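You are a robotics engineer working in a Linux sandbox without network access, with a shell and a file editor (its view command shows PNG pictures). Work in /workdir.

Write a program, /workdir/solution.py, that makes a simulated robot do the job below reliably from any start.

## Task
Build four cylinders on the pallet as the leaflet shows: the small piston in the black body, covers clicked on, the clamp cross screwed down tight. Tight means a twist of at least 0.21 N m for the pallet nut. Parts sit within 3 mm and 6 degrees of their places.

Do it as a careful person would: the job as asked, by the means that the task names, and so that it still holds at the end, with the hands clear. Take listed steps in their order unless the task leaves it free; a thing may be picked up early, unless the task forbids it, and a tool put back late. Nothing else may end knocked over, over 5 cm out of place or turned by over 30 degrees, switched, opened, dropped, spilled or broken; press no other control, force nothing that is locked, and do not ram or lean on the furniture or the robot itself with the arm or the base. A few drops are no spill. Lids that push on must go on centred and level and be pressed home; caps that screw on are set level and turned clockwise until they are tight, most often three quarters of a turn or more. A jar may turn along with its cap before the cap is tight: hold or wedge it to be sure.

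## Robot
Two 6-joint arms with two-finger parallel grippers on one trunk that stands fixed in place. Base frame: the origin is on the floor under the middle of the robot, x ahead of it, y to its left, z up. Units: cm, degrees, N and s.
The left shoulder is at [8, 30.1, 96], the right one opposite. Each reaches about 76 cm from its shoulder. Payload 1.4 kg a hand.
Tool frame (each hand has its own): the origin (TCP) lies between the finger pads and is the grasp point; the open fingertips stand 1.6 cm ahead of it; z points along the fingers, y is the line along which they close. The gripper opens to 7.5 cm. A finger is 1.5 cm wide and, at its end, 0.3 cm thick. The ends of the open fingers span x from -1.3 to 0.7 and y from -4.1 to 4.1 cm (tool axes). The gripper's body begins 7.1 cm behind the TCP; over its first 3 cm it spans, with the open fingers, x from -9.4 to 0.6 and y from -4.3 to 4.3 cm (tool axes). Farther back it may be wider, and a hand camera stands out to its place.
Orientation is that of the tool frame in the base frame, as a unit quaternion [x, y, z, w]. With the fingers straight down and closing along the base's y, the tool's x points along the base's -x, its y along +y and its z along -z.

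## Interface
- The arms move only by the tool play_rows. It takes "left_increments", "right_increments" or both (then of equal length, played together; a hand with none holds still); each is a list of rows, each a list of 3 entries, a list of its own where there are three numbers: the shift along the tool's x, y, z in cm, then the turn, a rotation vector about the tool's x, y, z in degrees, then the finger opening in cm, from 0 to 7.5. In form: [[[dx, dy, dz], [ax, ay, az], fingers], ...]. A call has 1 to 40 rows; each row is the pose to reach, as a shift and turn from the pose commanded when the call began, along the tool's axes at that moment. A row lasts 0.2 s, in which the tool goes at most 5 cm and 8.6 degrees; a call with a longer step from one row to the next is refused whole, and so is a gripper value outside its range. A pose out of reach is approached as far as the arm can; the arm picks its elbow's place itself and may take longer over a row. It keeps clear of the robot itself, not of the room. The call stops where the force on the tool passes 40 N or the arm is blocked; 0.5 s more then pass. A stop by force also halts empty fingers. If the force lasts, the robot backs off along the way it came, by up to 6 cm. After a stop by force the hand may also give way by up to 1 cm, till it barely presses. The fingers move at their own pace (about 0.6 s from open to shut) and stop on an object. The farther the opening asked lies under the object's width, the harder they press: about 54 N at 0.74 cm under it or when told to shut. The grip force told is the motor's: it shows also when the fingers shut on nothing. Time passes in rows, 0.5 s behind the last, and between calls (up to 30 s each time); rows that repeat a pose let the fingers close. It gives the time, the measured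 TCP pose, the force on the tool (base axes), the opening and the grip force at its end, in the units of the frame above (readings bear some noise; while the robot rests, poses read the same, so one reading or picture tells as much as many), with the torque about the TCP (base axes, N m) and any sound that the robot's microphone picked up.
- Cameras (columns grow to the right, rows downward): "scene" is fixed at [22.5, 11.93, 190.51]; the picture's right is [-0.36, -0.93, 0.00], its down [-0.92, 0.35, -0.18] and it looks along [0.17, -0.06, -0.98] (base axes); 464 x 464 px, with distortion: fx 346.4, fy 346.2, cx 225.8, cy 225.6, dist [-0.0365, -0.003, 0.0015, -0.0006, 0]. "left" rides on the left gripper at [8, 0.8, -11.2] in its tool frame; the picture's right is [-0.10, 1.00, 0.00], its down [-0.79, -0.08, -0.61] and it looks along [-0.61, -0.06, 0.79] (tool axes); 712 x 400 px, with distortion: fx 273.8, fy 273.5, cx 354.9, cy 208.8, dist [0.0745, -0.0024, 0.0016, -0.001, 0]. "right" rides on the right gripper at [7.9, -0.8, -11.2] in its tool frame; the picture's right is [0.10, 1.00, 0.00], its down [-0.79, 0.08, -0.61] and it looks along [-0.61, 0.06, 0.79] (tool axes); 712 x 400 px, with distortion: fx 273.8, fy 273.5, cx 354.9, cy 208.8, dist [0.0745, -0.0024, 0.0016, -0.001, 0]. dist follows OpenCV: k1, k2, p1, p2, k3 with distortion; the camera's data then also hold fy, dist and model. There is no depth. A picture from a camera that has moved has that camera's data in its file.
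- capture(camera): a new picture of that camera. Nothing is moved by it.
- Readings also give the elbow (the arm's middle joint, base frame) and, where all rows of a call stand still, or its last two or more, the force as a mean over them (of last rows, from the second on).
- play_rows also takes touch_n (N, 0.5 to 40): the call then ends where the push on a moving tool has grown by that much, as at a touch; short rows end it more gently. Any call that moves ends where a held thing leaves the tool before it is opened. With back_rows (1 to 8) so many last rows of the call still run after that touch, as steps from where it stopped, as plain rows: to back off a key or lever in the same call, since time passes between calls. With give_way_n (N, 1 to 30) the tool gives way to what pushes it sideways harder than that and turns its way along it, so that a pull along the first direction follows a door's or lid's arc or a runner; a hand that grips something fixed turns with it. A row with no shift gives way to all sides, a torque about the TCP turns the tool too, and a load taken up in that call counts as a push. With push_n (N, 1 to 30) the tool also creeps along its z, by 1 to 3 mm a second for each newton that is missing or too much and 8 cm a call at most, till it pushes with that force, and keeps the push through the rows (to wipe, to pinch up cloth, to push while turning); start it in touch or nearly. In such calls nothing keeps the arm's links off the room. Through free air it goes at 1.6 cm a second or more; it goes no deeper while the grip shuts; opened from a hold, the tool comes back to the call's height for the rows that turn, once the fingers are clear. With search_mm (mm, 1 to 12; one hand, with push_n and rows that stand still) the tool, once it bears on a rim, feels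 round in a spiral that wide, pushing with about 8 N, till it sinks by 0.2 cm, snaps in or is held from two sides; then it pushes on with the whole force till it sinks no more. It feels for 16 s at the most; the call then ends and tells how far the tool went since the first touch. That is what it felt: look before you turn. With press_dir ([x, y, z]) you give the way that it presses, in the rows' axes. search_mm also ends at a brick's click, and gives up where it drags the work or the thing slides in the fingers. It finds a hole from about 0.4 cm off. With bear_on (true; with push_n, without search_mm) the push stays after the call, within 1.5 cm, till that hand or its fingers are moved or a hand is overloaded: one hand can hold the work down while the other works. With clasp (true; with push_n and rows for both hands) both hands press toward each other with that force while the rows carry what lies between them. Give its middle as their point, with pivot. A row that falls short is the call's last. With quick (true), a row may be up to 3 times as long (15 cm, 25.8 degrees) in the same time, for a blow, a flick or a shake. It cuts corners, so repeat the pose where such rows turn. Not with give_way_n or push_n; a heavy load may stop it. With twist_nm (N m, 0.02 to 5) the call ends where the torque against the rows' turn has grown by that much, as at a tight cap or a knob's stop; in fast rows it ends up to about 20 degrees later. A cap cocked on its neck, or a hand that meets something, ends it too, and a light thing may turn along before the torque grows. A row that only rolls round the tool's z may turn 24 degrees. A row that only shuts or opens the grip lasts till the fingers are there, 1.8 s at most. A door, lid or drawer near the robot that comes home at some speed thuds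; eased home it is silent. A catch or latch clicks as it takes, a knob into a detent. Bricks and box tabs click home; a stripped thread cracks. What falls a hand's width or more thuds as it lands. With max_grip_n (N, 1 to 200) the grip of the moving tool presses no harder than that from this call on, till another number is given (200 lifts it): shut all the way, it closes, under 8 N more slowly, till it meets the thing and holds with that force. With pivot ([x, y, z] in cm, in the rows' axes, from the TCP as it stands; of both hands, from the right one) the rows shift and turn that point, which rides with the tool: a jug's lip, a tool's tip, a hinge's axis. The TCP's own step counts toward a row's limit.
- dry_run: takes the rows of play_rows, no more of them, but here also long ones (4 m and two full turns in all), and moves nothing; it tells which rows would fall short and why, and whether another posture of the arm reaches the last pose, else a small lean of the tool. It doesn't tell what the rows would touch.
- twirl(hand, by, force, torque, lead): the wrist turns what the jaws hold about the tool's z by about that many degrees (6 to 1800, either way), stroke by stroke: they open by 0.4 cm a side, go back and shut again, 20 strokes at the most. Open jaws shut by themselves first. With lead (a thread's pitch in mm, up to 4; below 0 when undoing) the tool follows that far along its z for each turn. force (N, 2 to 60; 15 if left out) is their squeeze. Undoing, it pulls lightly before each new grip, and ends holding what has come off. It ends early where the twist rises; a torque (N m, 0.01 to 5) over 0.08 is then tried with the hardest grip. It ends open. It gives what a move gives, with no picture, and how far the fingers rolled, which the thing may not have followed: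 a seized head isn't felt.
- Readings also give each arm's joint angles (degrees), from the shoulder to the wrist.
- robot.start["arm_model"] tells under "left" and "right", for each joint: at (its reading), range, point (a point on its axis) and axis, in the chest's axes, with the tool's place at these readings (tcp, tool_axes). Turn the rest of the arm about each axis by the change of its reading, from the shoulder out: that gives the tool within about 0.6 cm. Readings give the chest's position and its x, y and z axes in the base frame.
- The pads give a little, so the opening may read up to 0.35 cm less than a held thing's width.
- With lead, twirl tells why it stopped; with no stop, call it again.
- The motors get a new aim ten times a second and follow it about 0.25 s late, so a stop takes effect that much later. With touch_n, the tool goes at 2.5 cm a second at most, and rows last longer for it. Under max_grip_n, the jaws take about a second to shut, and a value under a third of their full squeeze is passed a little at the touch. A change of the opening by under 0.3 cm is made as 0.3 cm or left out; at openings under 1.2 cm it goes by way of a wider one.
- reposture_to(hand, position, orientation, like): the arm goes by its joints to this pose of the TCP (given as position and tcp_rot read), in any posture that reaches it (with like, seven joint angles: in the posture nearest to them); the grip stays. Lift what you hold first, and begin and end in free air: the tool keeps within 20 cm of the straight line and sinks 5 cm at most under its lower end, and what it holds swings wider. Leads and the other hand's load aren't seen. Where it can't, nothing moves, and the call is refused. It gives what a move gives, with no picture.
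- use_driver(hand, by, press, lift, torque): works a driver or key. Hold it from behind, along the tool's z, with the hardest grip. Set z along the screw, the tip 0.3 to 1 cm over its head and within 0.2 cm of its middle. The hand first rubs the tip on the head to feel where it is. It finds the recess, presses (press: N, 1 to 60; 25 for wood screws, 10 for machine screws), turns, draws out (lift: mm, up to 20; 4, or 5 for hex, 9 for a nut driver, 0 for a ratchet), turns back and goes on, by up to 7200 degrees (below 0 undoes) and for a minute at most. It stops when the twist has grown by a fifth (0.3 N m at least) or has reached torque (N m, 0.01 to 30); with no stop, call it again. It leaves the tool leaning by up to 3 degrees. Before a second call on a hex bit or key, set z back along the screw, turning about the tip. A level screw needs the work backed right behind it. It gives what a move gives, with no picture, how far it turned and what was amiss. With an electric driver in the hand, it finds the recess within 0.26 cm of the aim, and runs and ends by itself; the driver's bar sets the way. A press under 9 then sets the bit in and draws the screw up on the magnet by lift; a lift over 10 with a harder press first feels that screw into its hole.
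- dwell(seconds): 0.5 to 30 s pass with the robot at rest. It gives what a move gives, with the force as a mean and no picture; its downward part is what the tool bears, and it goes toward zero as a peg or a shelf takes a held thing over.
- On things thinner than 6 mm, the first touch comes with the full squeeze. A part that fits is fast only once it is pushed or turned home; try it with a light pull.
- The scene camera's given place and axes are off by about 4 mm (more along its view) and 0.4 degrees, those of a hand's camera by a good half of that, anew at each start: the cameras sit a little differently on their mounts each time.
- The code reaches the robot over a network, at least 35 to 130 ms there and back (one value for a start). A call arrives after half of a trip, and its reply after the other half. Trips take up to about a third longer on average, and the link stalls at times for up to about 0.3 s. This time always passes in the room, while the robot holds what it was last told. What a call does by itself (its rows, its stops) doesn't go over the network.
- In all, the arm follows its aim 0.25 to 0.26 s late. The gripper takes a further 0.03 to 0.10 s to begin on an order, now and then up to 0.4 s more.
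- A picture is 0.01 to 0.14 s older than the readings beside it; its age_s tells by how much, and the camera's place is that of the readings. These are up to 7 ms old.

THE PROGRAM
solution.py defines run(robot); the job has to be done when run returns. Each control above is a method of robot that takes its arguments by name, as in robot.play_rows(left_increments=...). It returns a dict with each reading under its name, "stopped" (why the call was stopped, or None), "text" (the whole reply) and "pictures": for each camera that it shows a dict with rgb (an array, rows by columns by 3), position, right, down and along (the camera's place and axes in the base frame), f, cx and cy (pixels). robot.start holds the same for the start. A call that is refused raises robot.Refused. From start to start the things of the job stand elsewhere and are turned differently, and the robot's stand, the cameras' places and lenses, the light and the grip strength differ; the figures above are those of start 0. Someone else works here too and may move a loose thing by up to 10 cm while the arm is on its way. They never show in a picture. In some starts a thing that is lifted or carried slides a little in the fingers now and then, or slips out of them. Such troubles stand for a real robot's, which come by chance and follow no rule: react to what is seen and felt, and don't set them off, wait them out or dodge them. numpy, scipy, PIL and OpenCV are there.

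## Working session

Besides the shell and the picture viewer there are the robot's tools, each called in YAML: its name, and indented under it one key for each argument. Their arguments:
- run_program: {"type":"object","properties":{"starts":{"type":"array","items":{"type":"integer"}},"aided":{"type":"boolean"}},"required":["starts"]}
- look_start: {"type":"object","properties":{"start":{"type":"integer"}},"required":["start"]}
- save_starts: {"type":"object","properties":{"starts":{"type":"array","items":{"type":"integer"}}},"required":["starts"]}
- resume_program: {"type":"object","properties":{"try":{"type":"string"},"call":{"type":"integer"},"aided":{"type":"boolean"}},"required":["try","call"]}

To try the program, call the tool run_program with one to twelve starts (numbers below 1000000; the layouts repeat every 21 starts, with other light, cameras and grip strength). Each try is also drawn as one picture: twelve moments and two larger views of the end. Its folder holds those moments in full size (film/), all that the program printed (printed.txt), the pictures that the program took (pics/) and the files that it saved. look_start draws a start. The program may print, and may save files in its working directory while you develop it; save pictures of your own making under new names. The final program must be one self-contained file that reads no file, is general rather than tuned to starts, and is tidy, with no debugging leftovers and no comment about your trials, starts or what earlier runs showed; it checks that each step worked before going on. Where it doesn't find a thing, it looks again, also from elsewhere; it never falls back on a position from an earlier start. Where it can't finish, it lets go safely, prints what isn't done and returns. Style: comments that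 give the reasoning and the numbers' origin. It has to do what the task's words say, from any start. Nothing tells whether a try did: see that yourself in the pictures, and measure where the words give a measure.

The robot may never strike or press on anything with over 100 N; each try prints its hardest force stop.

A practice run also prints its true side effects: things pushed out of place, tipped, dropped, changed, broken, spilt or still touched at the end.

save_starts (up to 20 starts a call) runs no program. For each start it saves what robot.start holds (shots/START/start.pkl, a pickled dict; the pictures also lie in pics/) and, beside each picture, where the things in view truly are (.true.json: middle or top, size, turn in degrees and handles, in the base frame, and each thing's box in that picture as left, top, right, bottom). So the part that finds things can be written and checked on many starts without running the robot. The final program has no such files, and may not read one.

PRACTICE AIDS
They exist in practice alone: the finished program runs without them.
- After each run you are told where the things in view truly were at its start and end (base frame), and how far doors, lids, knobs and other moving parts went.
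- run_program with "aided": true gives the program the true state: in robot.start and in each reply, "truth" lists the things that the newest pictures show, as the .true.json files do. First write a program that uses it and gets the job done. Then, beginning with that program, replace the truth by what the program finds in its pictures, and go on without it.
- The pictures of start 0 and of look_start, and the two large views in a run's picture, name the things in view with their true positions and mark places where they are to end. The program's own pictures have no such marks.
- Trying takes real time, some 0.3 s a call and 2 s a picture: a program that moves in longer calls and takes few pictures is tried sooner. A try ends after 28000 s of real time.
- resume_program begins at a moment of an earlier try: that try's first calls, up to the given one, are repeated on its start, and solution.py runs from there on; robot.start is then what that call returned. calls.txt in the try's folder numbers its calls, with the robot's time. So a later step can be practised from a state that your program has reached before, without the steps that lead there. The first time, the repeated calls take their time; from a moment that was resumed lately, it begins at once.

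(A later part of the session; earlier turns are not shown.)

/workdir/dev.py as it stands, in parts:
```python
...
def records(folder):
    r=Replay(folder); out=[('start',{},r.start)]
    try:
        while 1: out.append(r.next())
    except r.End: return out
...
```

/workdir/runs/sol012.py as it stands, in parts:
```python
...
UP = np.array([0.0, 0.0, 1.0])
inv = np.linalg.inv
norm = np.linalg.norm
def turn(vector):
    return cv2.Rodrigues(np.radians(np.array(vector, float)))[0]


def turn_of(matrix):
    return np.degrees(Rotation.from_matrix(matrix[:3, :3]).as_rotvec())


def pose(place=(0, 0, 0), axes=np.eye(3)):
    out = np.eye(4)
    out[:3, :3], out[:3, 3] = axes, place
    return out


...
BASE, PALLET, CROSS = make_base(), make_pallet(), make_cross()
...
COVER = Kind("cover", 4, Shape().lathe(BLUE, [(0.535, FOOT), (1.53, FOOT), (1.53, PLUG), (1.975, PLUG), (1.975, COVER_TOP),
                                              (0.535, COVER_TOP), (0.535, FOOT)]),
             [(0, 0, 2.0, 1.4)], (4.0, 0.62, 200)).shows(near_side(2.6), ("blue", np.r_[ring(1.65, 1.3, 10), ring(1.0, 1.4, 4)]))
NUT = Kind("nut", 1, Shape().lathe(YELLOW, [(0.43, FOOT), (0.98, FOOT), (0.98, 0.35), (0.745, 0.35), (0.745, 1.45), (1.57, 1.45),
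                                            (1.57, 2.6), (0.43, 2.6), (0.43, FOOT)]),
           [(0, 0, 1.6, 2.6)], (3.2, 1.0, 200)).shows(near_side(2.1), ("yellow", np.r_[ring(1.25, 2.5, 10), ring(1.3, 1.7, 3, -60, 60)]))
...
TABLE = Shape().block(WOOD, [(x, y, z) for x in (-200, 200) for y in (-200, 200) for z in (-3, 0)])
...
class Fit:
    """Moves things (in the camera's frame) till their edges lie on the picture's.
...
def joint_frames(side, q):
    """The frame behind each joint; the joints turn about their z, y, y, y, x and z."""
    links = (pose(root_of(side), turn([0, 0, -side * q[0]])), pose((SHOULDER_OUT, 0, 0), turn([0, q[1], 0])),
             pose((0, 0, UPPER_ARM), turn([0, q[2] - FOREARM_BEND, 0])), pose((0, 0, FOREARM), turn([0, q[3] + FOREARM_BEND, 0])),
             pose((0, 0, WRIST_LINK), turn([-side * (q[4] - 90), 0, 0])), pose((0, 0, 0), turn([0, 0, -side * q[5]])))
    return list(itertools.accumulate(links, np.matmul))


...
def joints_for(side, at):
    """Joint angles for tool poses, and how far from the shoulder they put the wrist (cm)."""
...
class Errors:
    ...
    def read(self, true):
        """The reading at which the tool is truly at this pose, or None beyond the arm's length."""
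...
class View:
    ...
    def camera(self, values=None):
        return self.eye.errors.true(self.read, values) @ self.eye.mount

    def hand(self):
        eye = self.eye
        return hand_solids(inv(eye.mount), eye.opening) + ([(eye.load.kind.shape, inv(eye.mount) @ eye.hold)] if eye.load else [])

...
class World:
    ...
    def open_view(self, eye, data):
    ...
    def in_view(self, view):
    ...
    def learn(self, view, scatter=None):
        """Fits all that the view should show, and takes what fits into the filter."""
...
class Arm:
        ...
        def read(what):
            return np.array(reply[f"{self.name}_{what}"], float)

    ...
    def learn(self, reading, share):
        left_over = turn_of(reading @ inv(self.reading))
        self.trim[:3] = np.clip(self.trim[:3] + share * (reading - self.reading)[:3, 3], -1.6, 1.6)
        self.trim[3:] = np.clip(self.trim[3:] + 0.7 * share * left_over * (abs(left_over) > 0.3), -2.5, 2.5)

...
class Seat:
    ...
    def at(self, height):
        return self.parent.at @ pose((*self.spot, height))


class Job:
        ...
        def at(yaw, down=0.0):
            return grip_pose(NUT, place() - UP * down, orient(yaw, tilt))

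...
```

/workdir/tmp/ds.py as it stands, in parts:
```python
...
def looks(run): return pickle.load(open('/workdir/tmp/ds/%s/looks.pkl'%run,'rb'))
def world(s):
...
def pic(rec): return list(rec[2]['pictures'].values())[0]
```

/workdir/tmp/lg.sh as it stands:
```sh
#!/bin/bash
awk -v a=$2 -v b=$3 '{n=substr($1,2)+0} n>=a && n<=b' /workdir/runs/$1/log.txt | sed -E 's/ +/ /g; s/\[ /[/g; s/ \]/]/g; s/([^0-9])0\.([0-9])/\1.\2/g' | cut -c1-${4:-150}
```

View /workdir/tmp/a.png

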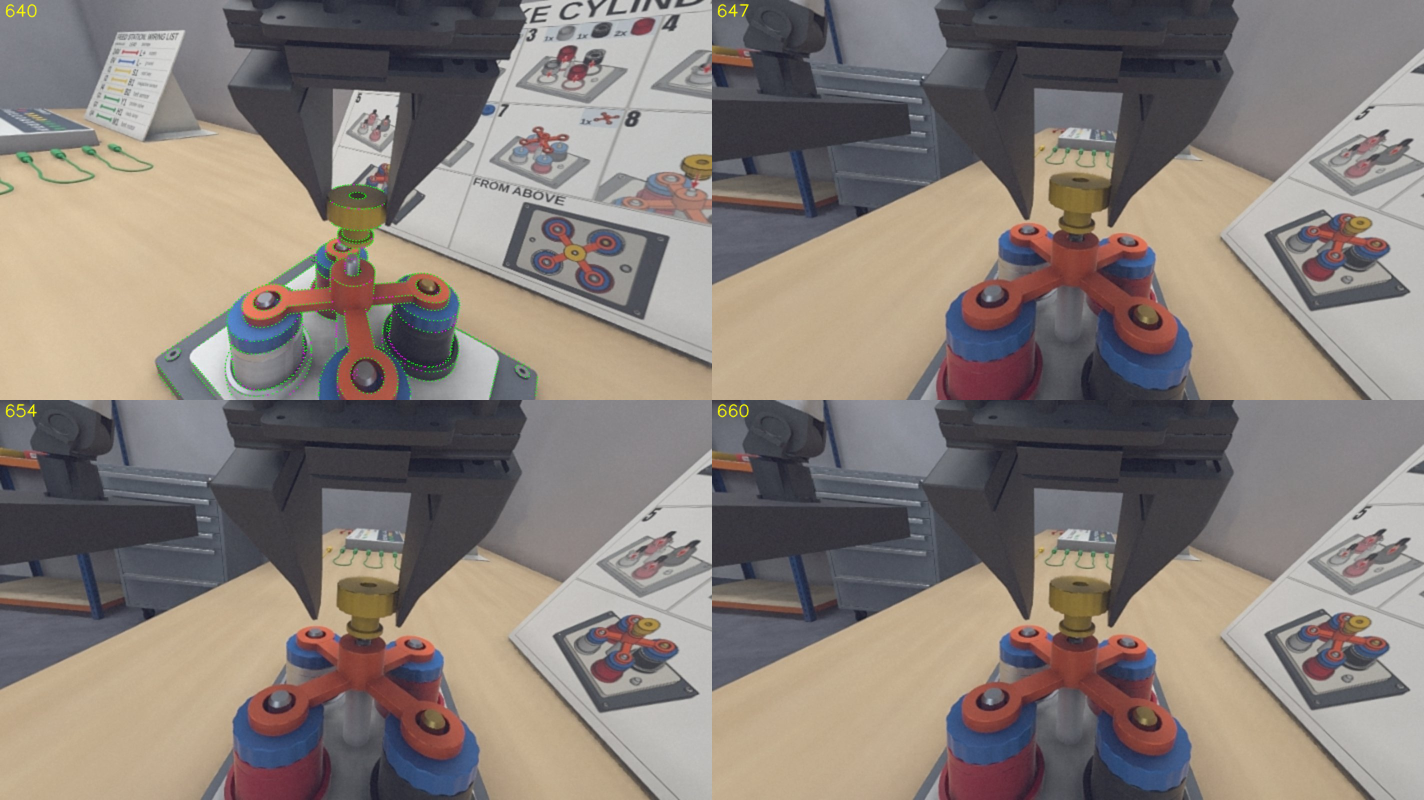

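```bash
cd /workdir/tmp; cat > q1.py <<'E'
from ds import *
R=dev.records('/workdir/runs/012_start2')
L={l['n']:l for l in looks('012_start2')}
for n in (640,647,654,660):
    w=world(L[n]['before']); eye=w.eyes[1]; p=pic(R[n]); v=w.open_view(eye,p)
    r=R[n-1][2]; rd=pose(r['right_position'],Rotation.from_quat(r['right_tcp_rot']).as_matrix())
    print(n,'age',p.get('age_s'),'t',r['t'],R[n][2].get('t'),'moved',(v.read-rd)[:3,3],turn_of(v.read@inv(rd)),'q',joints_for(-1,v.read)[0],joints_for(-1,rd)[0])
    print([k for k in R[n][2] if k!='pictures'], R[n][2]['text'][:300])
    best=[]
    for d in np.arange(-9,9.1,1.5):
        w=world(L[n]['before']); eye=w.eyes[1]; eye.errors.values[3]+=d; v=w.open_view(eye,p); w.doubt[eye.slot+3,eye.slot+3]+=1
        w.learn(v); print('  ',d,round(eye.errors.values[3],2),[round(v.shares[t],2) for t in v.shares if v.counts[t]>45], (v.camera()@inv(eye.mount))[:3,3]) if v.poses else 0
E
python q1.py
```

```text
640 age 0.049 t 767.9 None moved [-0.04  0.11 -0.04] [-0.11  0.11  0.05] q [28.   49.79 60.1  35.44 86.78  1.78] [27.86 49.57 60.47 35.15 86.69  1.73]
['stopped', 'text', 'taken', 'truth'] taken
   -7.5 -3.03 [np.float64(0.92), np.float64(0.09), np.float64(0.14)] [58.6  -2.13 87.98]
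   -6.0 -1.64 [np.float64(0.92), np.float64(0.1), np.float64(0.22)] [58.14 -2.37 87.72]
   -4.5 -0.03 [np.float64(0.92), np.float64(0.07), np.float64(0.09), np.float64(0.04), np.float64(0.07)] [57.59 -2.66 87.43]
   -1.5 4.49 [np.float64(0.93), np.float64(0.99), np.float64(0.93), np.float64(0.84), np.float64(0.9)] [56.11 -3.65 86.74]
   0.0 4.48 [np.float64(0.9), np.float64(0.99), np.float64(0.93), np.float64(0.84), np.float64(0.9)] [56.11 -3.65 86.74]
   1.5 4.5 [np.float64(0.75), np.float64(0.99), np.float64(0.93), np.float64(0.82), np.float64(0.9)] [56.11 -3.65 86.74]
   3.0 4.54 [np.float64(0.7), np.float64(0.99), np.float64(0.93), np.float64(0.82), np.float64(0.91)] [56.11 -3.65 86.74]
   4.5 8.7 [np.float64(0.54), np.float64(0.08), np.float64(0.08), np.float64(0.24), np.float64(0.07), np.float64(0.12)] [54.53 -4.28 86.19]
   6.0 10.47 [np.float64(0.51), np.float64(0.05), np.float64(0.03), np.float64(0.11), np.float64(0.13)] [53.88 -4.61 86.  ]
   7.5 11.97 [np.float64(0.49), np.float64(0.08), np.float64(0.06), np.float64(0.08), np.float64(0.14)] [53.34 -4.89 85.86]
   9.0 13.47 [np.float64(0.49), np.float64(0.11), np.float64(0.09), np.float64(0.08), np.float64(0.17)] [52.79 -5.18 85.74]
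647 age 0.032 t 779.8 None moved [0.14 0.04 0.32] [-0.04 -0.72 -0.05] q [ 22.58  63.22  34.64  58.05  57.07 -60.33] [ 22.5   63.75  34.22  58.59  56.73 -60.32]
['stopped', 'text', 'taken', 'truth'] taken
   -9.0 -4.53 [np.float64(0.05), np.float64(0.05), np.float64(0.07), np.float64(0.21), np.float64(0.14)] [60.88 -1.96 88.22]
   -7.5 -3.03 [np.float64(0.04), np.float64(0.05), np.float64(0.02), np.float64(0.12), np.float64(0.12)] [60.35 -2.17 87.98]
   -4.5 -0.03 [np.float64(0.11), np.float64(0.06), np.float64(0.12), np.float64(0.06)] [59.29 -2.61 87.54]
   -3.0 1.47 [np.float64(0.09), np.float64(0.05), np.float64(0.17), np.float64(0.23), np.float64(0.16)] [58.75 -2.83 87.35]
   -1.5 2.97 [np.float64(0.12), np.float64(0.07), np.float64(0.08), np.float64(0.17)] [58.21 -3.05 87.17]
654 age 0.023 t 794.0 None moved [0.14 0.02 0.28] [ 0.06 -0.56 -0.05] q [ 22.66  62.56  35.8   57.79  56.99 -59.98] [ 22.64  62.85  35.75  58.09  56.81 -59.98]
['stopped', 'text', 'taken', 'truth'] taken
   -9.0 -4.53 [np.float64(0.11), np.float64(0.04), np.float64(0.07), np.float64(0.14), np.float64(0.13)] [60.6  -1.94 88.23]
   -7.5 -3.03 [np.float64(0.09), np.float64(0.05), np.float64(0.01), np.float64(0.11), np.float64(0.08)] [60.08 -2.16 87.99]
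   -6.0 -1.53 [np.float64(0.14), np.float64(0.02), np.float64(0.02), np.float64(0.11), np.float64(0.07)] [59.55 -2.38 87.77]
   -4.5 -0.03 [np.float64(0.06), np.float64(0.04), np.float64(0.07), np.float64(0.25), np.float64(0.15)] [59.02 -2.6  87.56]
   -3.0 1.47 [np.float64(0.09), np.float64(0.06), np.float64(0.24), np.float64(0.13)] [58.48 -2.82 87.37]
   -1.5 2.97 [np.float64(0.02), np.float64(0.06), np.float64(0.06), np.float64(0.1)] [57.93 -3.04 87.2 ]
   3.0 7.11 [np.float64(0.35), np.float64(0.07), np.float64(0.17), np.float64(0.29), np.float64(0.11), np.float64(0.06)] [56.42 -3.66 86.8 ]
660 age 0.039 t 807.9 None moved [0.15 0.02 0.34] [ 0.03 -0.69  0.03] q [ 22.47  63.75  33.43  59.16  56.7  -60.03] [ 22.44  64.19  33.22  59.52  56.48 -59.92]
['stopped', 'text', 'taken', 'truth'] taken
   -9.0 -4.53 [np.float64(0.1), np.float64(0.05), np.float64(0.03), np.float64(0.13), np.float64(0.13)] [60.77 -2.   88.25]
   -7.5 -3.03 [np.float64(0.05), np.float64(0.06), np.float64(0.06), np.float64(0.12), np.float64(0.13)] [60.25 -2.21 88.01]
   -6.0 -1.53 [np.float64(0.11), np.float64(0.01), np.float64(0.14), np.float64(0.09), np.float64(0.05)] [59.72 -2.43 87.79]
   -4.5 -0.03 [np.float64(0.02), np.float64(0.03), np.float64(0.12), np.float64(0.05)] [59.18 -2.65 87.59]
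   -3.0 1.47 [np.float64(0.11), np.float64(0.04), np.float64(0.16), np.float64(0.15)] [58.64 -2.87 87.4 ]
   3.0 7.47 [np.float64(0.08), np.float64(0.05), np.float64(0.1), np.float64(0.11), np.float64(0.1)] [56.44 -3.76 86.8 ]
```

```bash
cd /workdir/tmp; ls -t *.py | head -12; cat > q1.py <<'E'
from ds import *
R=dev.records('/workdir/runs/012_start2')
L={l['n']:l for l in looks('012_start2')}
for n in (647,654,660):
    w=world(L[n]['before']); eye=w.eyes[1]; p=pic(R[n]); v=w.open_view(eye,p)
    T=v.camera()@inv(eye.mount); q=joints_for(-1,v.read)[0]; fr=joint_frames(-1,q)
    things=[t for t in w.in_view(v) if t.kind in (CROSS,COVER,NUT,PALLET,BASE)]
    for t in things:
        if t.kind is NUT: print('nut',t.at[:3,3])
    best=[]
    for a in (-6,-3,0,3,6):
      for dx in (-3,-1.5,0):
        for dz in (-2.5,-1.2,0):
            G=pose(T[:3,3]+[dx,0,dz],turn(a*fr[3][:3,1])@T[:3,:3]); C=G@eye.mount
            D=np.diag(np.r_[[1]*3,[2]*3,[.02]*(6*len(things))]**2)
            f=Fit(v.picture,[(t.kind.shape,inv(C)@t.at) for t in things],D,[(TABLE,inv(C)@pose(UP*74))],v.hand(),(13,8,5,3,2),30)
            best.append((f.shares@f.counts/f.counts.sum(),things[0].at@inv(f.poses[0])@inv(eye.mount)))
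            if best[-1][0]>.8: break
        if best[-1][0]>.8: break
      if best[-1][0]>.8: break
    s,G=max(best,key=lambda b:b[0])
    print(n,s,'true',G[:3,3],'model',T[:3,3],'turn',turn_of(G@inv(T)),'axis4',fr[3][:3,1],'dq',joints_for(-1,G)[0]-joints_for(-1,T)[0])
E
python q1.py
```

```text
q1.py
t2.py
t1.py
ex_ins.py
cnt.py
ev.py
ds.py
dump.py
press.py
x2.py
ed.py
replay.py
nut [56.25 -3.46 82.89]
647 0.8097386434349728 true [55.78 -4.   84.57] model [57.66 -3.27 87.01] turn [-1.82  4.03 -0.16] axis4 [-0.38  0.92  0.  ] dq [ 0.1  -6.54 17.72 -6.88  0.23  0.24]
nut [56.25 -3.46 82.89]
654 0.7840476066189913 true [55.8  -3.91 84.77] model [57.39 -3.27 87.04] turn [-1.8   4.06  0.2 ] axis4 [-0.39  0.92  0.  ] dq [ 0.03 -4.11 12.59 -3.91  0.07 -0.24]
nut [56.25 -3.46 82.89]
660 0.7737674225088418 true [55.81 -4.04 84.73] model [57.55 -3.31 87.07] turn [-1.84  4.06  0.36] axis4 [-0.38  0.92  0.  ] dq [ 0.01 -3.62 11.64 -3.33  0.07 -0.45]
```

```bash
cd /workdir; for s in 0 3 4 2; do echo == $s; grep -E "strokes" runs/012_start$s/log.txt | cut -c1-80;  grep -B2 STROKE runs/012_start$s/log.txt | grep -v STROKE | grep -v "^--" | sed -E 's/ +/ /g; s/\[ /[/g; s/ \]/]/g; s/([^0-9])0\.([0-9])/\1.\2/g' | cut -c1-95 | head -6; done; tmp/lg.sh 012_start2 772 782 140; cat > tmp/q1.py <<'E'
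from ds import *
# readings: end of move against the picture's pose, and the look's correction, by elbow angle
for s in (0,3,7):
    R=dev.records('/workdir/runs/012_start%d'%s); out=[]
    for l in looks('012_start%d'%s)[12:]:
        n=l['n']; 
        if R[n-1][0]!='play_rows': continue
        w=world(l['before']); k=l['eye']; eye=w.eyes[k]; nm=('left','right')[k]; p=pic(R[n])
        axes=np.array([p["right"],p["down"],p["along"]],float).T; read=pose(p['position'],Rotation.from_matrix(axes).as_matrix())@inv(eye.given_mount)
        r=R[n-1][2]; rd=pose(r[nm+'_position'],Rotation.from_quat(r[nm+'_tcp_rot']).as_matrix())
        out.append((norm((read-rd)[:3,3]),r[nm+'_joint angles'][3],len(R[n-1][1][nm+'_increments']),n))
    out=np.array(out); print(s,np.percentile(out[:,0],[10,50,90,99]),out[np.argsort(-out[:,0])[:6]].round(2).tolist())
E
cd tmp; python q1.py
```

```text
== 0
[502 615] strokes 20.0 -80.0 40.0 first -20.076709832124834 -120.0
[505 625] l 20 rows [51.82 11.69 85.44] lag [-.21 -.2 -.06] F [-4.1 2. -1.1] T [-.01 -.02 -.06]
[506 625] look shift [.04 .07 0.] [-0. .04 .02] basepl:.98/125 clampc:.92/289 cover:.86/46 blac
[512 638] l 15 rows [51.96 11.87 85.9] lag [-.26 -.44 -.09] F [2.8 -1.6 .2] T [.02 .03 -.06] w 
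[513 638] look shift [-.02 -.14 -.04] [.06 .1 -.02] basepl:.97/123 clampc:.90/280 cover:.79/38 
[519 650] l 15 rows [51.82 11.68 85.72] lag [-.17 -.28 .01] F [3.8 -.6 -.2] T [-.01 -.01 -.02] 
[520 650] look shift [.07 .06 .01] [.05 .01 .09] basepl:.98/124 clampc:.89/282 cover:.71/40 bla
== 3
[569 632] strokes 25.0 -20.0 100.0 first 40.15058386150625 -40.0
[572 640] r 18 rows [47.4 1.94 85.43] lag [-.07 -.07 -.19] F [5.7 3.7 .5] T [0. .07 -.03] w 4.2
[573 640] look shift [-0. .04 -.06] [-.06 -.15 .04] basepl:.99/73 clampc:.92/325 cover:.93/70 r
[579 654] r 15 rows [47.28 1.85 85.71] lag [-.03 -.09 -.14] F [-5.8 -3.5 -.4] T [.02 -.05 -.01]
[580 654] look shift [.04 .08 .05] [-.01 -.02 .02] basepl:.98/76 clampc:.91/319 cover:.89/70 re
[585 665] r 15 rows [47.28 1.93 85.55] lag [-.01 -.15 -.11] F [5.3 3.4 -.2] T [0. .06 -.03] w 4
[586 665] look shift [.06 -.02 -.03] [-.03 .04 -.05] basepl:.99/74 clampc:.92/323 cover:.88/67 
== 4
[528 645] strokes 55.0 0.0 80.0 first 39.80382564978851 10.0
[531 650] r 9 rows [56.31 11.78 85.5] lag [.04 -.27 -.23] F [3.5 2.8 .1] T [-.06 .02 -.03] w 4.
[532 650] look shift [-.04 .1 -.09] [-.07 .09 -.1] clampc:.96/368 cover:.89/41 cover:.97/22 lar
[538 663] r 10 rows [56.19 11.55 85.21] lag [.05 -.24 -.11] F [-6.8 -3.9 .9] T [-.02 -.04 0.] w
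[539 663] look shift [.11 -.01 .04] [.02 -.07 -0.] clampc:.97/360 cover:.77/50 cover:.99/21 lar
[545 674] r 10 rows [56.04 11.76 85.16] lag [.12 -.28 -.07] F [-6.2 -4. .1] T [0. -.01 -.04] w 
[546 674] look shift [-.02 0. -0.] [0. -.01 .03] clampc:.97/364 cover:.89/45 cover:.98/22 large
== 2
[643 772] strokes 35.0 -30.0 90.0 first 30.088089103125867 -25.0
[646 780] r 14 rows [57.52 -3.32 86.71] lag [-.81 -.66 -1.53] F [-5.2 -1.3 -.8] T [-.01 -.02 -.
[647 780] look shift [0. 0. 0.] [0. -0. -0.] basepl:.06/49 clampc:.06/316 cover:.01/43 largep:.
[653 794] r 15 rows [57.24 -3.29 86.77] lag [-.88 -.73 -1.75] F [-5.9 -1.3 .1] T [0. 0. 0.] w 4
[654 794] look shift [0. 0. 0.] [0. 0. -0.] basepl:.11/47 clampc:.07/315 cover:.01/44 largep:.0
[659 808] r 15 rows [57.4 -3.34 86.75] lag [-1.06 -.71 -1.79] F [-5.7 -2.1 -.2] T [0. -.04 -.04
[660 808] look shift [0. 0. 0.] [-0. 0. -0.] basepl:.08/49 clampc:.07/316 cover:.00/42 largep:.
[772 1035] r 1 rows [55.02 -5.72 84.95] lag [.08 2.34 .42] F [-3.1 -5.7 -.6] T [0. -.04 -.11] w 4.17 ['stops so far: 7']
[773 1037] r 4 rows [57.37 -4.14 85.88] lag [-1.05 1.97 -.05] F [6.3 -1.1 1.4] T [-.03 .04 -.14] w 4.2 ['stops so far: 7']
[774 1038] r 1 rows [57.24 -4.12 85.03] lag [-.92 1.94 .82] F [5.8 -1.9 -.2] T [0. .08 .01] w 3.01 ['stops so far: 7']
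[775 1042] r 17 rows [54.73 -2.42 84.68] lag [.23 .67 .56] F [-3.4 -4.4 -4.5] T [-.25 .1 .07] w 2.97 {'twist_nm': .15} ['stops so far: 7']
[776 1044] r 1 rows [54.51 -1.96 84.7] lag [.46 .2 .53] F [-2.2 -2.9 -3.] T [-.01 -.04 .02] w 4.17 ['stops so far: 7']
[777 1047] r 15 rows [54.14 -5. 86.49] lag [1.03 2.85 -.96] F [-8.8 -8.3 3.4] T [0. -.1 -.16] w 4.17 ['stops so far: 7']
[778 1047] look shift [0. 0. 0.] [0. 0. 0.] basepl:.03/64 clampc:.10/314 cover:.04/32 largep:.27/6 largep:.20/8 cover:.06/64 blackb:.00/19 c
[778 1047] STROKE turned 2325 height 7.89 [np.float64(.07)]
[779 1049] r 1 rows [53.08 -5.44 84.98] lag [2.09 3.29 .66] F [-6.6 -8. .6] T [.05 -.05 -.1] w 4.17 ['stops so far: 7']
[780 1051] r 5 rows [54.66 -5.27 86.29] lag [0. 0. 0.] F [-10.2 -4.4 -5.5] T [.07 -.12 -.01] w 4.17 ['stops so far: 8, the hardest at 40 N',
[780 1051] TROUBLE the right hand met something
[781 1056] r 20 rows [34.73 -42.56 96.57] lag [-1.58 -.11 .22] F [-.3 -.4 1.] T [.01 -.03 .04] w 4.17 ['stops so far: 8, the hardest at 40 N
0 [0.04 0.07 0.15 0.19] [[0.2, 49.5, 25.0, 250.0], [0.19, 62.3, 15.0, 606.0], [0.19, 54.4, 3.0, 256.0], [0.19, 59.7, 24.0, 486.0], [0.18, 54.2, 1.0, 253.0], [0.17, 48.2, 3.0, 214.0]]
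3 [0.04 0.09 0.16 0.21] [[0.22, 107.3, 4.0, 364.0], [0.21, 125.5, 3.0, 492.0], [0.21, 126.8, 1.0, 478.0], [0.21, 126.7, 1.0, 488.0], [0.2, 123.4, 23.0, 474.0], [0.2, 124.3, 13.0, 482.0]]
7 [0.04 0.08 0.15 0.18] [[0.23, 61.0, 3.0, 190.0], [0.19, 73.7, 1.0, 254.0], [0.18, 85.9, 14.0, 135.0], [0.18, 110.9, 1.0, 68.0], [0.17, 47.9, 11.0, 28.0], [0.17, 54.0, 3.0, 288.0]]
```

```bash
cd /workdir/tmp; cat > q1.py <<'E'
from ds import *
for s in (0,3,7):
    R=dev.records('/workdir/runs/012_start%d'%s); out={0:[],1:[]}
    for l in looks('012_start%d'%s)[12:]:
        n=l['n']; 
        if R[n-1][0]!='play_rows' or R[n-2][0]!='play_rows': continue
        w=world(l['before']); k=l['eye']; eye=w.eyes[k]; nm=('left','right')[k]; p=pic(R[n])
        axes=np.array([p["right"],p["down"],p["along"]],float).T; read=pose(p['position'],Rotation.from_matrix(axes).as_matrix())@inv(eye.given_mount)
        r=R[n-1][2]; rd=pose(r[nm+'_position'],Rotation.from_quat(r[nm+'_tcp_rot']).as_matrix())
        rows=R[n-1][1][nm+'_increments']
        still=len(rows)>1 and rows[-1]==rows[-2]
        out[k].append(np.r_[(read-rd)[:3,3],turn_of(read@inv(rd)),(inv(rd)@read)[:3,3],still,len(rows)])
    for k in (0,1):
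        o=np.array(out[k]); print(s,k,len(o),'mean',o[:,:9].mean(0),'sd',o[:,:9].std(0))
        for st in (0,1): print('    still',st,(o[:,9]==st).sum(),o[o[:,9]==st,:6].std(0))
    # successive readings at rest
    d=[]
    for a,b in zip(R[1:-1],R[2:]):
        if a[0]==b[0]=='play_rows':
            for nm in ('left','right'):
                if nm+'_increments' not in b[1] and nm+'_increments' not in a[1]: d.append(np.array(b[2][nm+'_position'])-a[2][nm+'_position'])
    print('idle arm sd',np.std(d,0)); print({k:v for k,v in p.items() if k!='rgb'})
E
python q1.py
```

```text
0 0 79 mean [ 0.05 -0.04 -0.    0.03  0.01 -0.01 -0.03  0.01  0.02] sd [0.07 0.04 0.03 0.07 0.07 0.06 0.07 0.05 0.04]
    still 0 78 [0.07 0.04 0.03 0.07 0.07 0.06]
    still 1 1 [0. 0. 0. 0. 0. 0.]
0 1 33 mean [-0.01 -0.02 -0.05  0.01 -0.03 -0.08  0.04 -0.02  0.02] sd [0.03 0.03 0.02 0.05 0.03 0.05 0.03 0.03 0.02]
    still 0 32 [0.03 0.03 0.03 0.05 0.03 0.05]
    still 1 1 [0. 0. 0. 0. 0. 0.]
idle arm sd [0.   0.01 0.  ]
{'position': array([40.83, 16.57, 95.87]), 'right': array([0.4 , 0.92, 0.01]), 'down': array([ 0.49, -0.23,  0.84]), 'along': array([ 0.77, -0.33, -0.54]), 'f': 273.8, 'cx': 354.9, 'cy': 208.8, 'fy': 273.5, 'dist': array([ 0.07, -0.  ,  0.  , -0.  ,  0.  ]), 'model': 'radial', 'age_s': 0.013}
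3 0 63 mean [-0.03 -0.07  0.07  0.1  -0.01  0.05 -0.06 -0.07 -0.05] sd [0.05 0.05 0.03 0.06 0.08 0.05 0.04 0.06 0.02]
    still 0 62 [0.05 0.05 0.03 0.06 0.08 0.05]
    still 1 1 [0. 0. 0. 0. 0. 0.]
3 1 64 mean [-0.04 -0.02 -0.01 -0.01  0.06  0.01  0.05  0.03 -0.01] sd [0.02 0.05 0.02 0.1  0.05 0.06 0.03 0.03 0.02]
    still 0 63 [0.02 0.05 0.02 0.1  0.05 0.06]
    still 1 1 [0. 0. 0. 0. 0. 0.]
idle arm sd [0. 0. 0.]
{'position': array([35.41, -2.7 , 94.95]), 'right': array([-0.43,  0.9 , -0.05]), 'down': array([0.4 , 0.24, 0.89]), 'along': array([ 0.81,  0.36, -0.46]), 'f': 273.8, 'cx': 354.9, 'cy': 208.8, 'fy': 273.5, 'dist': array([ 0.07, -0.  ,  0.  , -0.  ,  0.  ]), 'model': 'radial', 'age_s': 0.031}
7 0 55 mean [ 0.   -0.04  0.07  0.02  0.03 -0.   -0.06 -0.04 -0.05] sd [0.03 0.07 0.03 0.05 0.05 0.06 0.03 0.06 0.03]
    still 0 53 [0.03 0.07 0.03 0.05 0.05 0.06]
    still 1 2 [0.   0.03 0.08 0.   0.03 0.09]
7 1 50 mean [-0.02 -0.03 -0.01 -0.03 -0.06  0.02  0.03 -0.01 -0.01] sd [0.03 0.04 0.04 0.04 0.05 0.06 0.04 0.04 0.03]
    still 0 50 [0.03 0.04 0.04 0.04 0.05 0.06]
    still 1 0 [nan nan nan nan nan nan]
idle arm sd [0.   0.01 0.  ]
{'position': array([38.17, -4.38, 89.86]), 'right': array([-0.73,  0.68, -0.09]), 'down': array([0.13, 0.26, 0.96]), 'along': array([ 0.67,  0.69, -0.28]), 'f': 273.8, 'cx': 354.9, 'cy': 208.8, 'fy': 273.5, 'dist': array([ 0.07, -0.  ,  0.  , -0.  ,  0.  ]), 'model': 'radial', 'age_s': 0.047}
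numpy/_core/_methods.py:222: RuntimeWarning: Degrees of freedom <= 0 for slice
  ret = _var(a, axis=axis, dtype=dtype, out=out, ddof=ddof,
numpy/_core/_methods.py:180: RuntimeWarning: invalid value encountered in divide
  arrmean = um.true_divide(arrmean, div, out=arrmean,
numpy/_core/_methods.py:211: RuntimeWarning: invalid value encountered in divide
  ret = um.true_divide(
```

```bash
cd /workdir/tmp; cat > q1.py <<'E'
from ds import *
s=3
R=dev.records('/workdir/runs/012_start%d'%s)
for l in looks('012_start%d'%s)[12:52]:
    n=l['n']; 
    if R[n-1][0]!='play_rows': continue
    w=world(l['before']); k=l['eye']; eye=w.eyes[k]; nm=('left','right')[k]; p=pic(R[n])
    axes=np.array([p["right"],p["down"],p["along"]],float).T; read=pose(p['position'],Rotation.from_matrix(axes).as_matrix())@inv(eye.given_mount)
    r=R[n-1][2]; rd=pose(r[nm+'_position'],Rotation.from_quat(r[nm+'_tcp_rot']).as_matrix())
    rows=R[n-1][1][nm+'_increments']
    print(n,nm[0],len(rows),'last',np.array(rows[-1][0])-(rows[-2][0] if len(rows)>1 else 0),'diff',(inv(rd)@read)[:3,3],turn_of(inv(rd)@read))
print(repr(p['position'].tolist()),p['right'].tolist(),r[nm+'_position'],r[nm+'_tcp_rot'])
E
python q1.py
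```

```text
28 l 9 last [0. 0. 0.] diff [-0.05  0.03 -0.02] [ 0.02  0.08 -0.05]
34 l 1 last [ 0.08  0.02 -0.05] diff [-0.07  0.05 -0.05] [-0.07  0.21 -0.08]
37 l 2 last [-0.17  0.   -0.56] diff [-0.07  0.02 -0.02] [-0.04  0.09 -0.03]
39 l 17 last [0. 0. 0.] diff [-0.05 -0.16 -0.04] [-0.16  0.1   0.02]
42 l 1 last [ 0.14 -0.13  0.26] diff [-0.06 -0.12 -0.02] [-0.12  0.05  0.1 ]
48 l 5 last [-0.25 -0.   -0.64] diff [-0.06 -0.13 -0.05] [-0.13  0.02 -0.  ]
51 l 2 last [0.27 0.01 0.35] diff [-0.04 -0.11 -0.03] [-0.2   0.08  0.04]
57 l 5 last [-0.24 -0.01 -0.64] diff [-0.07 -0.14 -0.07] [-0.23  0.    0.03]
60 l 1 last [0.02 0.09 0.26] diff [-0.07 -0.1  -0.07] [-0.13  0.03  0.04]
64 l 3 last [-0.18 -0.03 -0.58] diff [-0.09 -0.14 -0.03] [-0.14  0.13  0.04]
67 l 1 last [ 0.27 -0.07  0.33] diff [-0.09 -0.13 -0.05] [-0.15  0.04  0.03]
73 l 5 last [-0.25 -0.01 -0.64] diff [-0.06 -0.01 -0.06] [-0.21  0.12 -0.15]
76 l 1 last [0.14 0.06 0.15] diff [-0.06 -0.12 -0.08] [-0.15  0.07  0.05]
84 l 5 last [-0.36  0.03 -0.75] diff [-0.11 -0.12 -0.05] [-0.13  0.06  0.01]
86 l 14 last [0. 0. 0.] diff [-0.07 -0.13 -0.01] [-0.14  0.07 -0.01]
91 l 1 last [-0.01  0.03 -0.1 ] diff [-0.05 -0.15 -0.05] [-0.15  0.08 -0.02]
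94 l 2 last [-0.18 -0.03 -0.55] diff [-0.08 -0.09 -0.03] [-0.11  0.05  0.03]
96 l 13 last [0. 0. 0.] diff [-0.05 -0.08 -0.05] [-0.08  0.05 -0.06]
99 l 1 last [ 0.01 -0.02  0.23] diff [-0.04 -0.07 -0.05] [-0.18  0.06 -0.02]
106 l 5 last [-0.29 -0.01 -0.73] diff [-0.05 -0.09 -0.04] [-0.11  0.14  0.02]
108 l 12 last [0. 0. 0.] diff [-0.02 -0.09 -0.05] [-0.14  0.02  0.05]
111 l 1 last [ 0.18 -0.03  0.44] diff [-0.02 -0.11 -0.03] [-0.15  0.09  0.04]
114 l 2 last [-0.11 -0.01 -0.54] diff [-0.02 -0.08 -0.04] [-0.16  0.08 -0.03]
116 l 18 last [0. 0. 0.] diff [-0.05  0.03 -0.04] [-0.05  0.1   0.  ]
119 l 1 last [ 0.14 -0.08  0.17] diff [-0.01  0.01 -0.06] [-0.06  0.11 -0.07]
125 l 5 last [-0.18 -0.01 -0.7 ] diff [-0.03  0.03 -0.06] [ 0.    0.04 -0.05]
127 l 9 last [0. 0. 0.] diff [-0.08 -0.06 -0.06] [-0.09  0.15  0.06]
133 l 1 last [-0.12 -0.04 -0.08] diff [-0.07 -0.05 -0.08] [-0.09  0.04 -0.05]
137 l 3 last [-0.21 -0.01 -0.36] diff [-0.05 -0.09 -0.1 ] [-0.13  0.07 -0.03]
139 l 18 last [0. 0. 0.] diff [-0.07  0.   -0.05] [-0.01  0.05 -0.03]
142 l 1 last [ 0.12 -0.03  0.33] diff [-0.1   0.01 -0.06] [-0.1   0.12 -0.04]
148 l 4 last [-0.39 -0.02 -0.79] diff [-0.05  0.02 -0.07] [-0.08  0.11 -0.11]
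150 l 9 last [0. 0. 0.] diff [-0.04 -0.08 -0.07] [-0.14  0.08 -0.04]
154 l 1 last [ 0.05 -0.    0.08] diff [-0.05 -0.07 -0.07] [-0.08  0.03 -0.01]
157 l 2 last [-0.14  0.01 -0.57] diff [-0.05 -0.06 -0.07] [-0.08  0.07  0.  ]
159 l 11 last [0. 0. 0.] diff [-0.05 -0.1  -0.07] [-0.15 -0.01  0.  ]
162 l 1 last [0.1  0.03 0.33] diff [-0.02 -0.1  -0.05] [-0.11  0.01 -0.08]
169 l 5 last [-0.27  0.01 -0.72] diff [-0.07 -0.09 -0.06] [-0.09  0.   -0.04]
172 r 16 last [0. 0. 0.] diff [ 0.05 -0.   -0.02] [-0.16  0.08  0.06]
178 r 1 last [-0.11 -0.01 -0.04] diff [0.02 0.06 0.01] [-0.08  0.08 -0.08]
[23.47, -10.59, 86.6] [-0.8285, 0.5588, -0.0363] [30.04, -1.37, 78.87] [-0.421, 0.89, 0.074, 0.158]
```

```bash
cd /workdir/tmp; cat > q1.py <<'E'
from ds import *
for s in (0,3,7):
  R=dev.records('/workdir/runs/012_start%d'%s)
  for k,nm in enumerate(('left','right')):
    A=[];B=[];W=[]
    for n in range(2,len(R)):
        if R[n][0]!='capture' or R[n][1]['camera']!=nm or R[n-1][0]!='play_rows': continue
        p=pic(R[n]); axes=np.array([p["right"],p["down"],p["along"]],float).T; cam=pose(p['position'],Rotation.from_matrix(axes).as_matrix())
        r=R[n-1][2]; rd=pose(r[nm+'_position'],Rotation.from_quat(r[nm+'_tcp_rot']).as_matrix())
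        A.append(np.c_[rd[:3,:3],np.eye(3)]); B.append((cam-rd)[:3,3]); W.append((rd,cam))
    A=np.concatenate(A);B=np.concatenate(B)
    x0=np.linalg.lstsq(A[:,:3],B,rcond=None)[0]; x=np.linalg.lstsq(A,B,rcond=None)[0]
    M=W[0][0][:3,:3].T@W[0][1][:3,:3]
    rot=np.concatenate([turn_of(c[:3,:3]@M.T@r[:3,:3].T) for r,c in W]); y=np.linalg.lstsq(A,rot,rcond=None)[0]
    print(s,nm,'tool only rms %.3f'%np.std(A[:,:3]@x0-B),'with base offset rms %.3f'%np.std(A@x-B),x,'| rot %.3f -> %.3f'%(np.std(rot),np.std(A@y-rot)),y)
E
python q1.py
```

```text
0 left tool only rms 0.052 with base offset rms 0.026 [  7.95   0.78 -11.21   0.04  -0.12   0.08] | rot 0.065 -> 0.058 [ 0.09  0.04  0.03  0.01 -0.06  0.01]
0 right tool only rms 0.029 with base offset rms 0.027 [  7.95  -0.77 -11.2    0.02   0.01  -0.06] | rot 0.080 -> 0.054 [ 0.06  0.06  0.08 -0.   -0.07 -0.05]
3 left tool only rms 0.042 with base offset rms 0.020 [  7.96   0.78 -11.18  -0.13   0.04   0.13] | rot 0.069 -> 0.045 [-0.08  0.15  0.01 -0.05 -0.07 -0.01]
3 right tool only rms 0.024 with base offset rms 0.022 [  7.96  -0.78 -11.2    0.01  -0.02  -0.05] | rot 0.066 -> 0.048 [-0.12  0.04  0.   -0.04 -0.07  0.02]
7 left tool only rms 0.042 with base offset rms 0.028 [  7.96   0.78 -11.21  -0.13   0.     0.1 ] | rot 0.066 -> 0.050 [ 0.08 -0.05 -0.08  0.05 -0.03 -0.03]
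7 right tool only rms 0.030 with base offset rms 0.029 [  7.93  -0.79 -11.2   -0.    -0.02  -0.06] | rot 0.054 -> 0.050 [-0.06  0.01 -0.04 -0.02 -0.05 -0.05]
```

```bash
cd /workdir; cat runs/012_*/log.txt | grep -E "NOT SEEN" | cut -c1-60; cat runs/012_*/log.txt | grep -E "\] stands" | sed -E 's/^\[[0-9 ]*\] stands //; s/\[|\]//g' | awk '{k=$1; o=(NF==7)?1:0; n[k]++; z=$(4+o); l=$NF; xy=sqrt($(2+o)^2+$(3+o)^2); if(xy>mx[k])mx[k]=xy; if(z>zx[k])zx[k]=z; if(z<zn[k])zn[k]=z; if(l>lx[k])lx[k]=l} END{for(k in n) printf "%s n=%d xy<=%.2f z %.2f..%.2f lean<=%.1f\n",k,n[k],mx[k],zn[k],zx[k],lx[k]}'; cat runs/012_*/log.txt | grep hangs | sed -E 's/.*hangs//; s/np.float64//g; s/(\.[0-9][0-9])[0-9]*/\1/g' | tr '\n' ' '; grep -h "commanded pose" runs/*/log.txt | sed -E 's/.* w [0-9.]+//' | cut -c1-330 | head -5
```

```text
small n=5 xy<=0.06 z 0.00..0.05 lean<=0.5
nut n=3 xy<=0.03 z 0.00..0.02 lean<=0.7
red n=13 xy<=0.07 z 0.00..0.08 lean<=1.0
pallet n=11 xy<=0.14 z -0.06..0.01 lean<=0.2
large n=15 xy<=0.07 z -0.47..0.14 lean<=0.9
clamp n=4 xy<=0.06 z 0.00..0.05 lean<=0.1
cover n=18 xy<=0.07 z -0.01..0.09 lean<=0.8
silver n=6 xy<=0.07 z -0.28..0.07 lean<=1.0
black n=6 xy<=0.04 z 0.00..0.03 lean<=0.7
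 [(0.31), (0.16)]  [(0.22), (0.18)]  [(0.47), (0.42)]  [(0.35), (0.31)]  [(0.25), (0.19)]  [(0.13), (0.12)]  [(0.31), (0.32)]  [(0.40), (0.63)]  [(0.19), (0.13)]  [(0.38), (0.25)]  [(0.34), (0.25)]  [(0.24), (0.31)]  [(0.44), (0.19)]  [(0.16), (0.08)]  [(0.36), (0.40)]  [(0.38), (0.32)]  [(0.08), (0.11)]  [(0.52), (0.23)]  [(0.31), (0.33)]  [(0.33), (0.27)]   ['stops so far: 1', 'stopped in row 5 (left hand): the arm was blocked (hand on something outside); the commanded pose is now the measured one']
  ['stops so far: 2', 'stopped in row 6 (left hand): the arm was blocked; the commanded pose is now the measured one']
  ['stops so far: 3', 'stopped in row 4 (right hand): the arm was blocked; the commanded pose is now the measured one']
 {'twist_nm': 0.12} ['stops so far: 3', 'stopped in row 8 (right hand): the torque grew by the amount asked; the commanded pose is now the measured one']
[198 993] STROKE 31 stopped in row 8 (right hand): the torque grew by the amount asked; the commanded pose is now the measured one total 2179 yaw 36.8 h 7.16 [ 0.05  0.03 -0.04] [1.1 0.9 0.5]
```

```bash
cd /workdir; n=$(grep "hangs" runs/012_start3/log.txt | head -2 | sed -E 's/^\[([0-9]+).*/\1/' | tr '\n' ','); m=$(grep "stands large" runs/012_start3/log.txt | head -1 | sed -E 's/^\[([0-9]+).*/\1/'); c=$(grep "stands cover" runs/012_start3/log.txt | head -1 | sed -E 's/^\[([0-9]+).*/\1/'); python -c "
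import dev
dev.looks('runs/012_start3',[$n $m,$c],2,(300,800,400,1100),0.9)"
```

```text
(no output)
```

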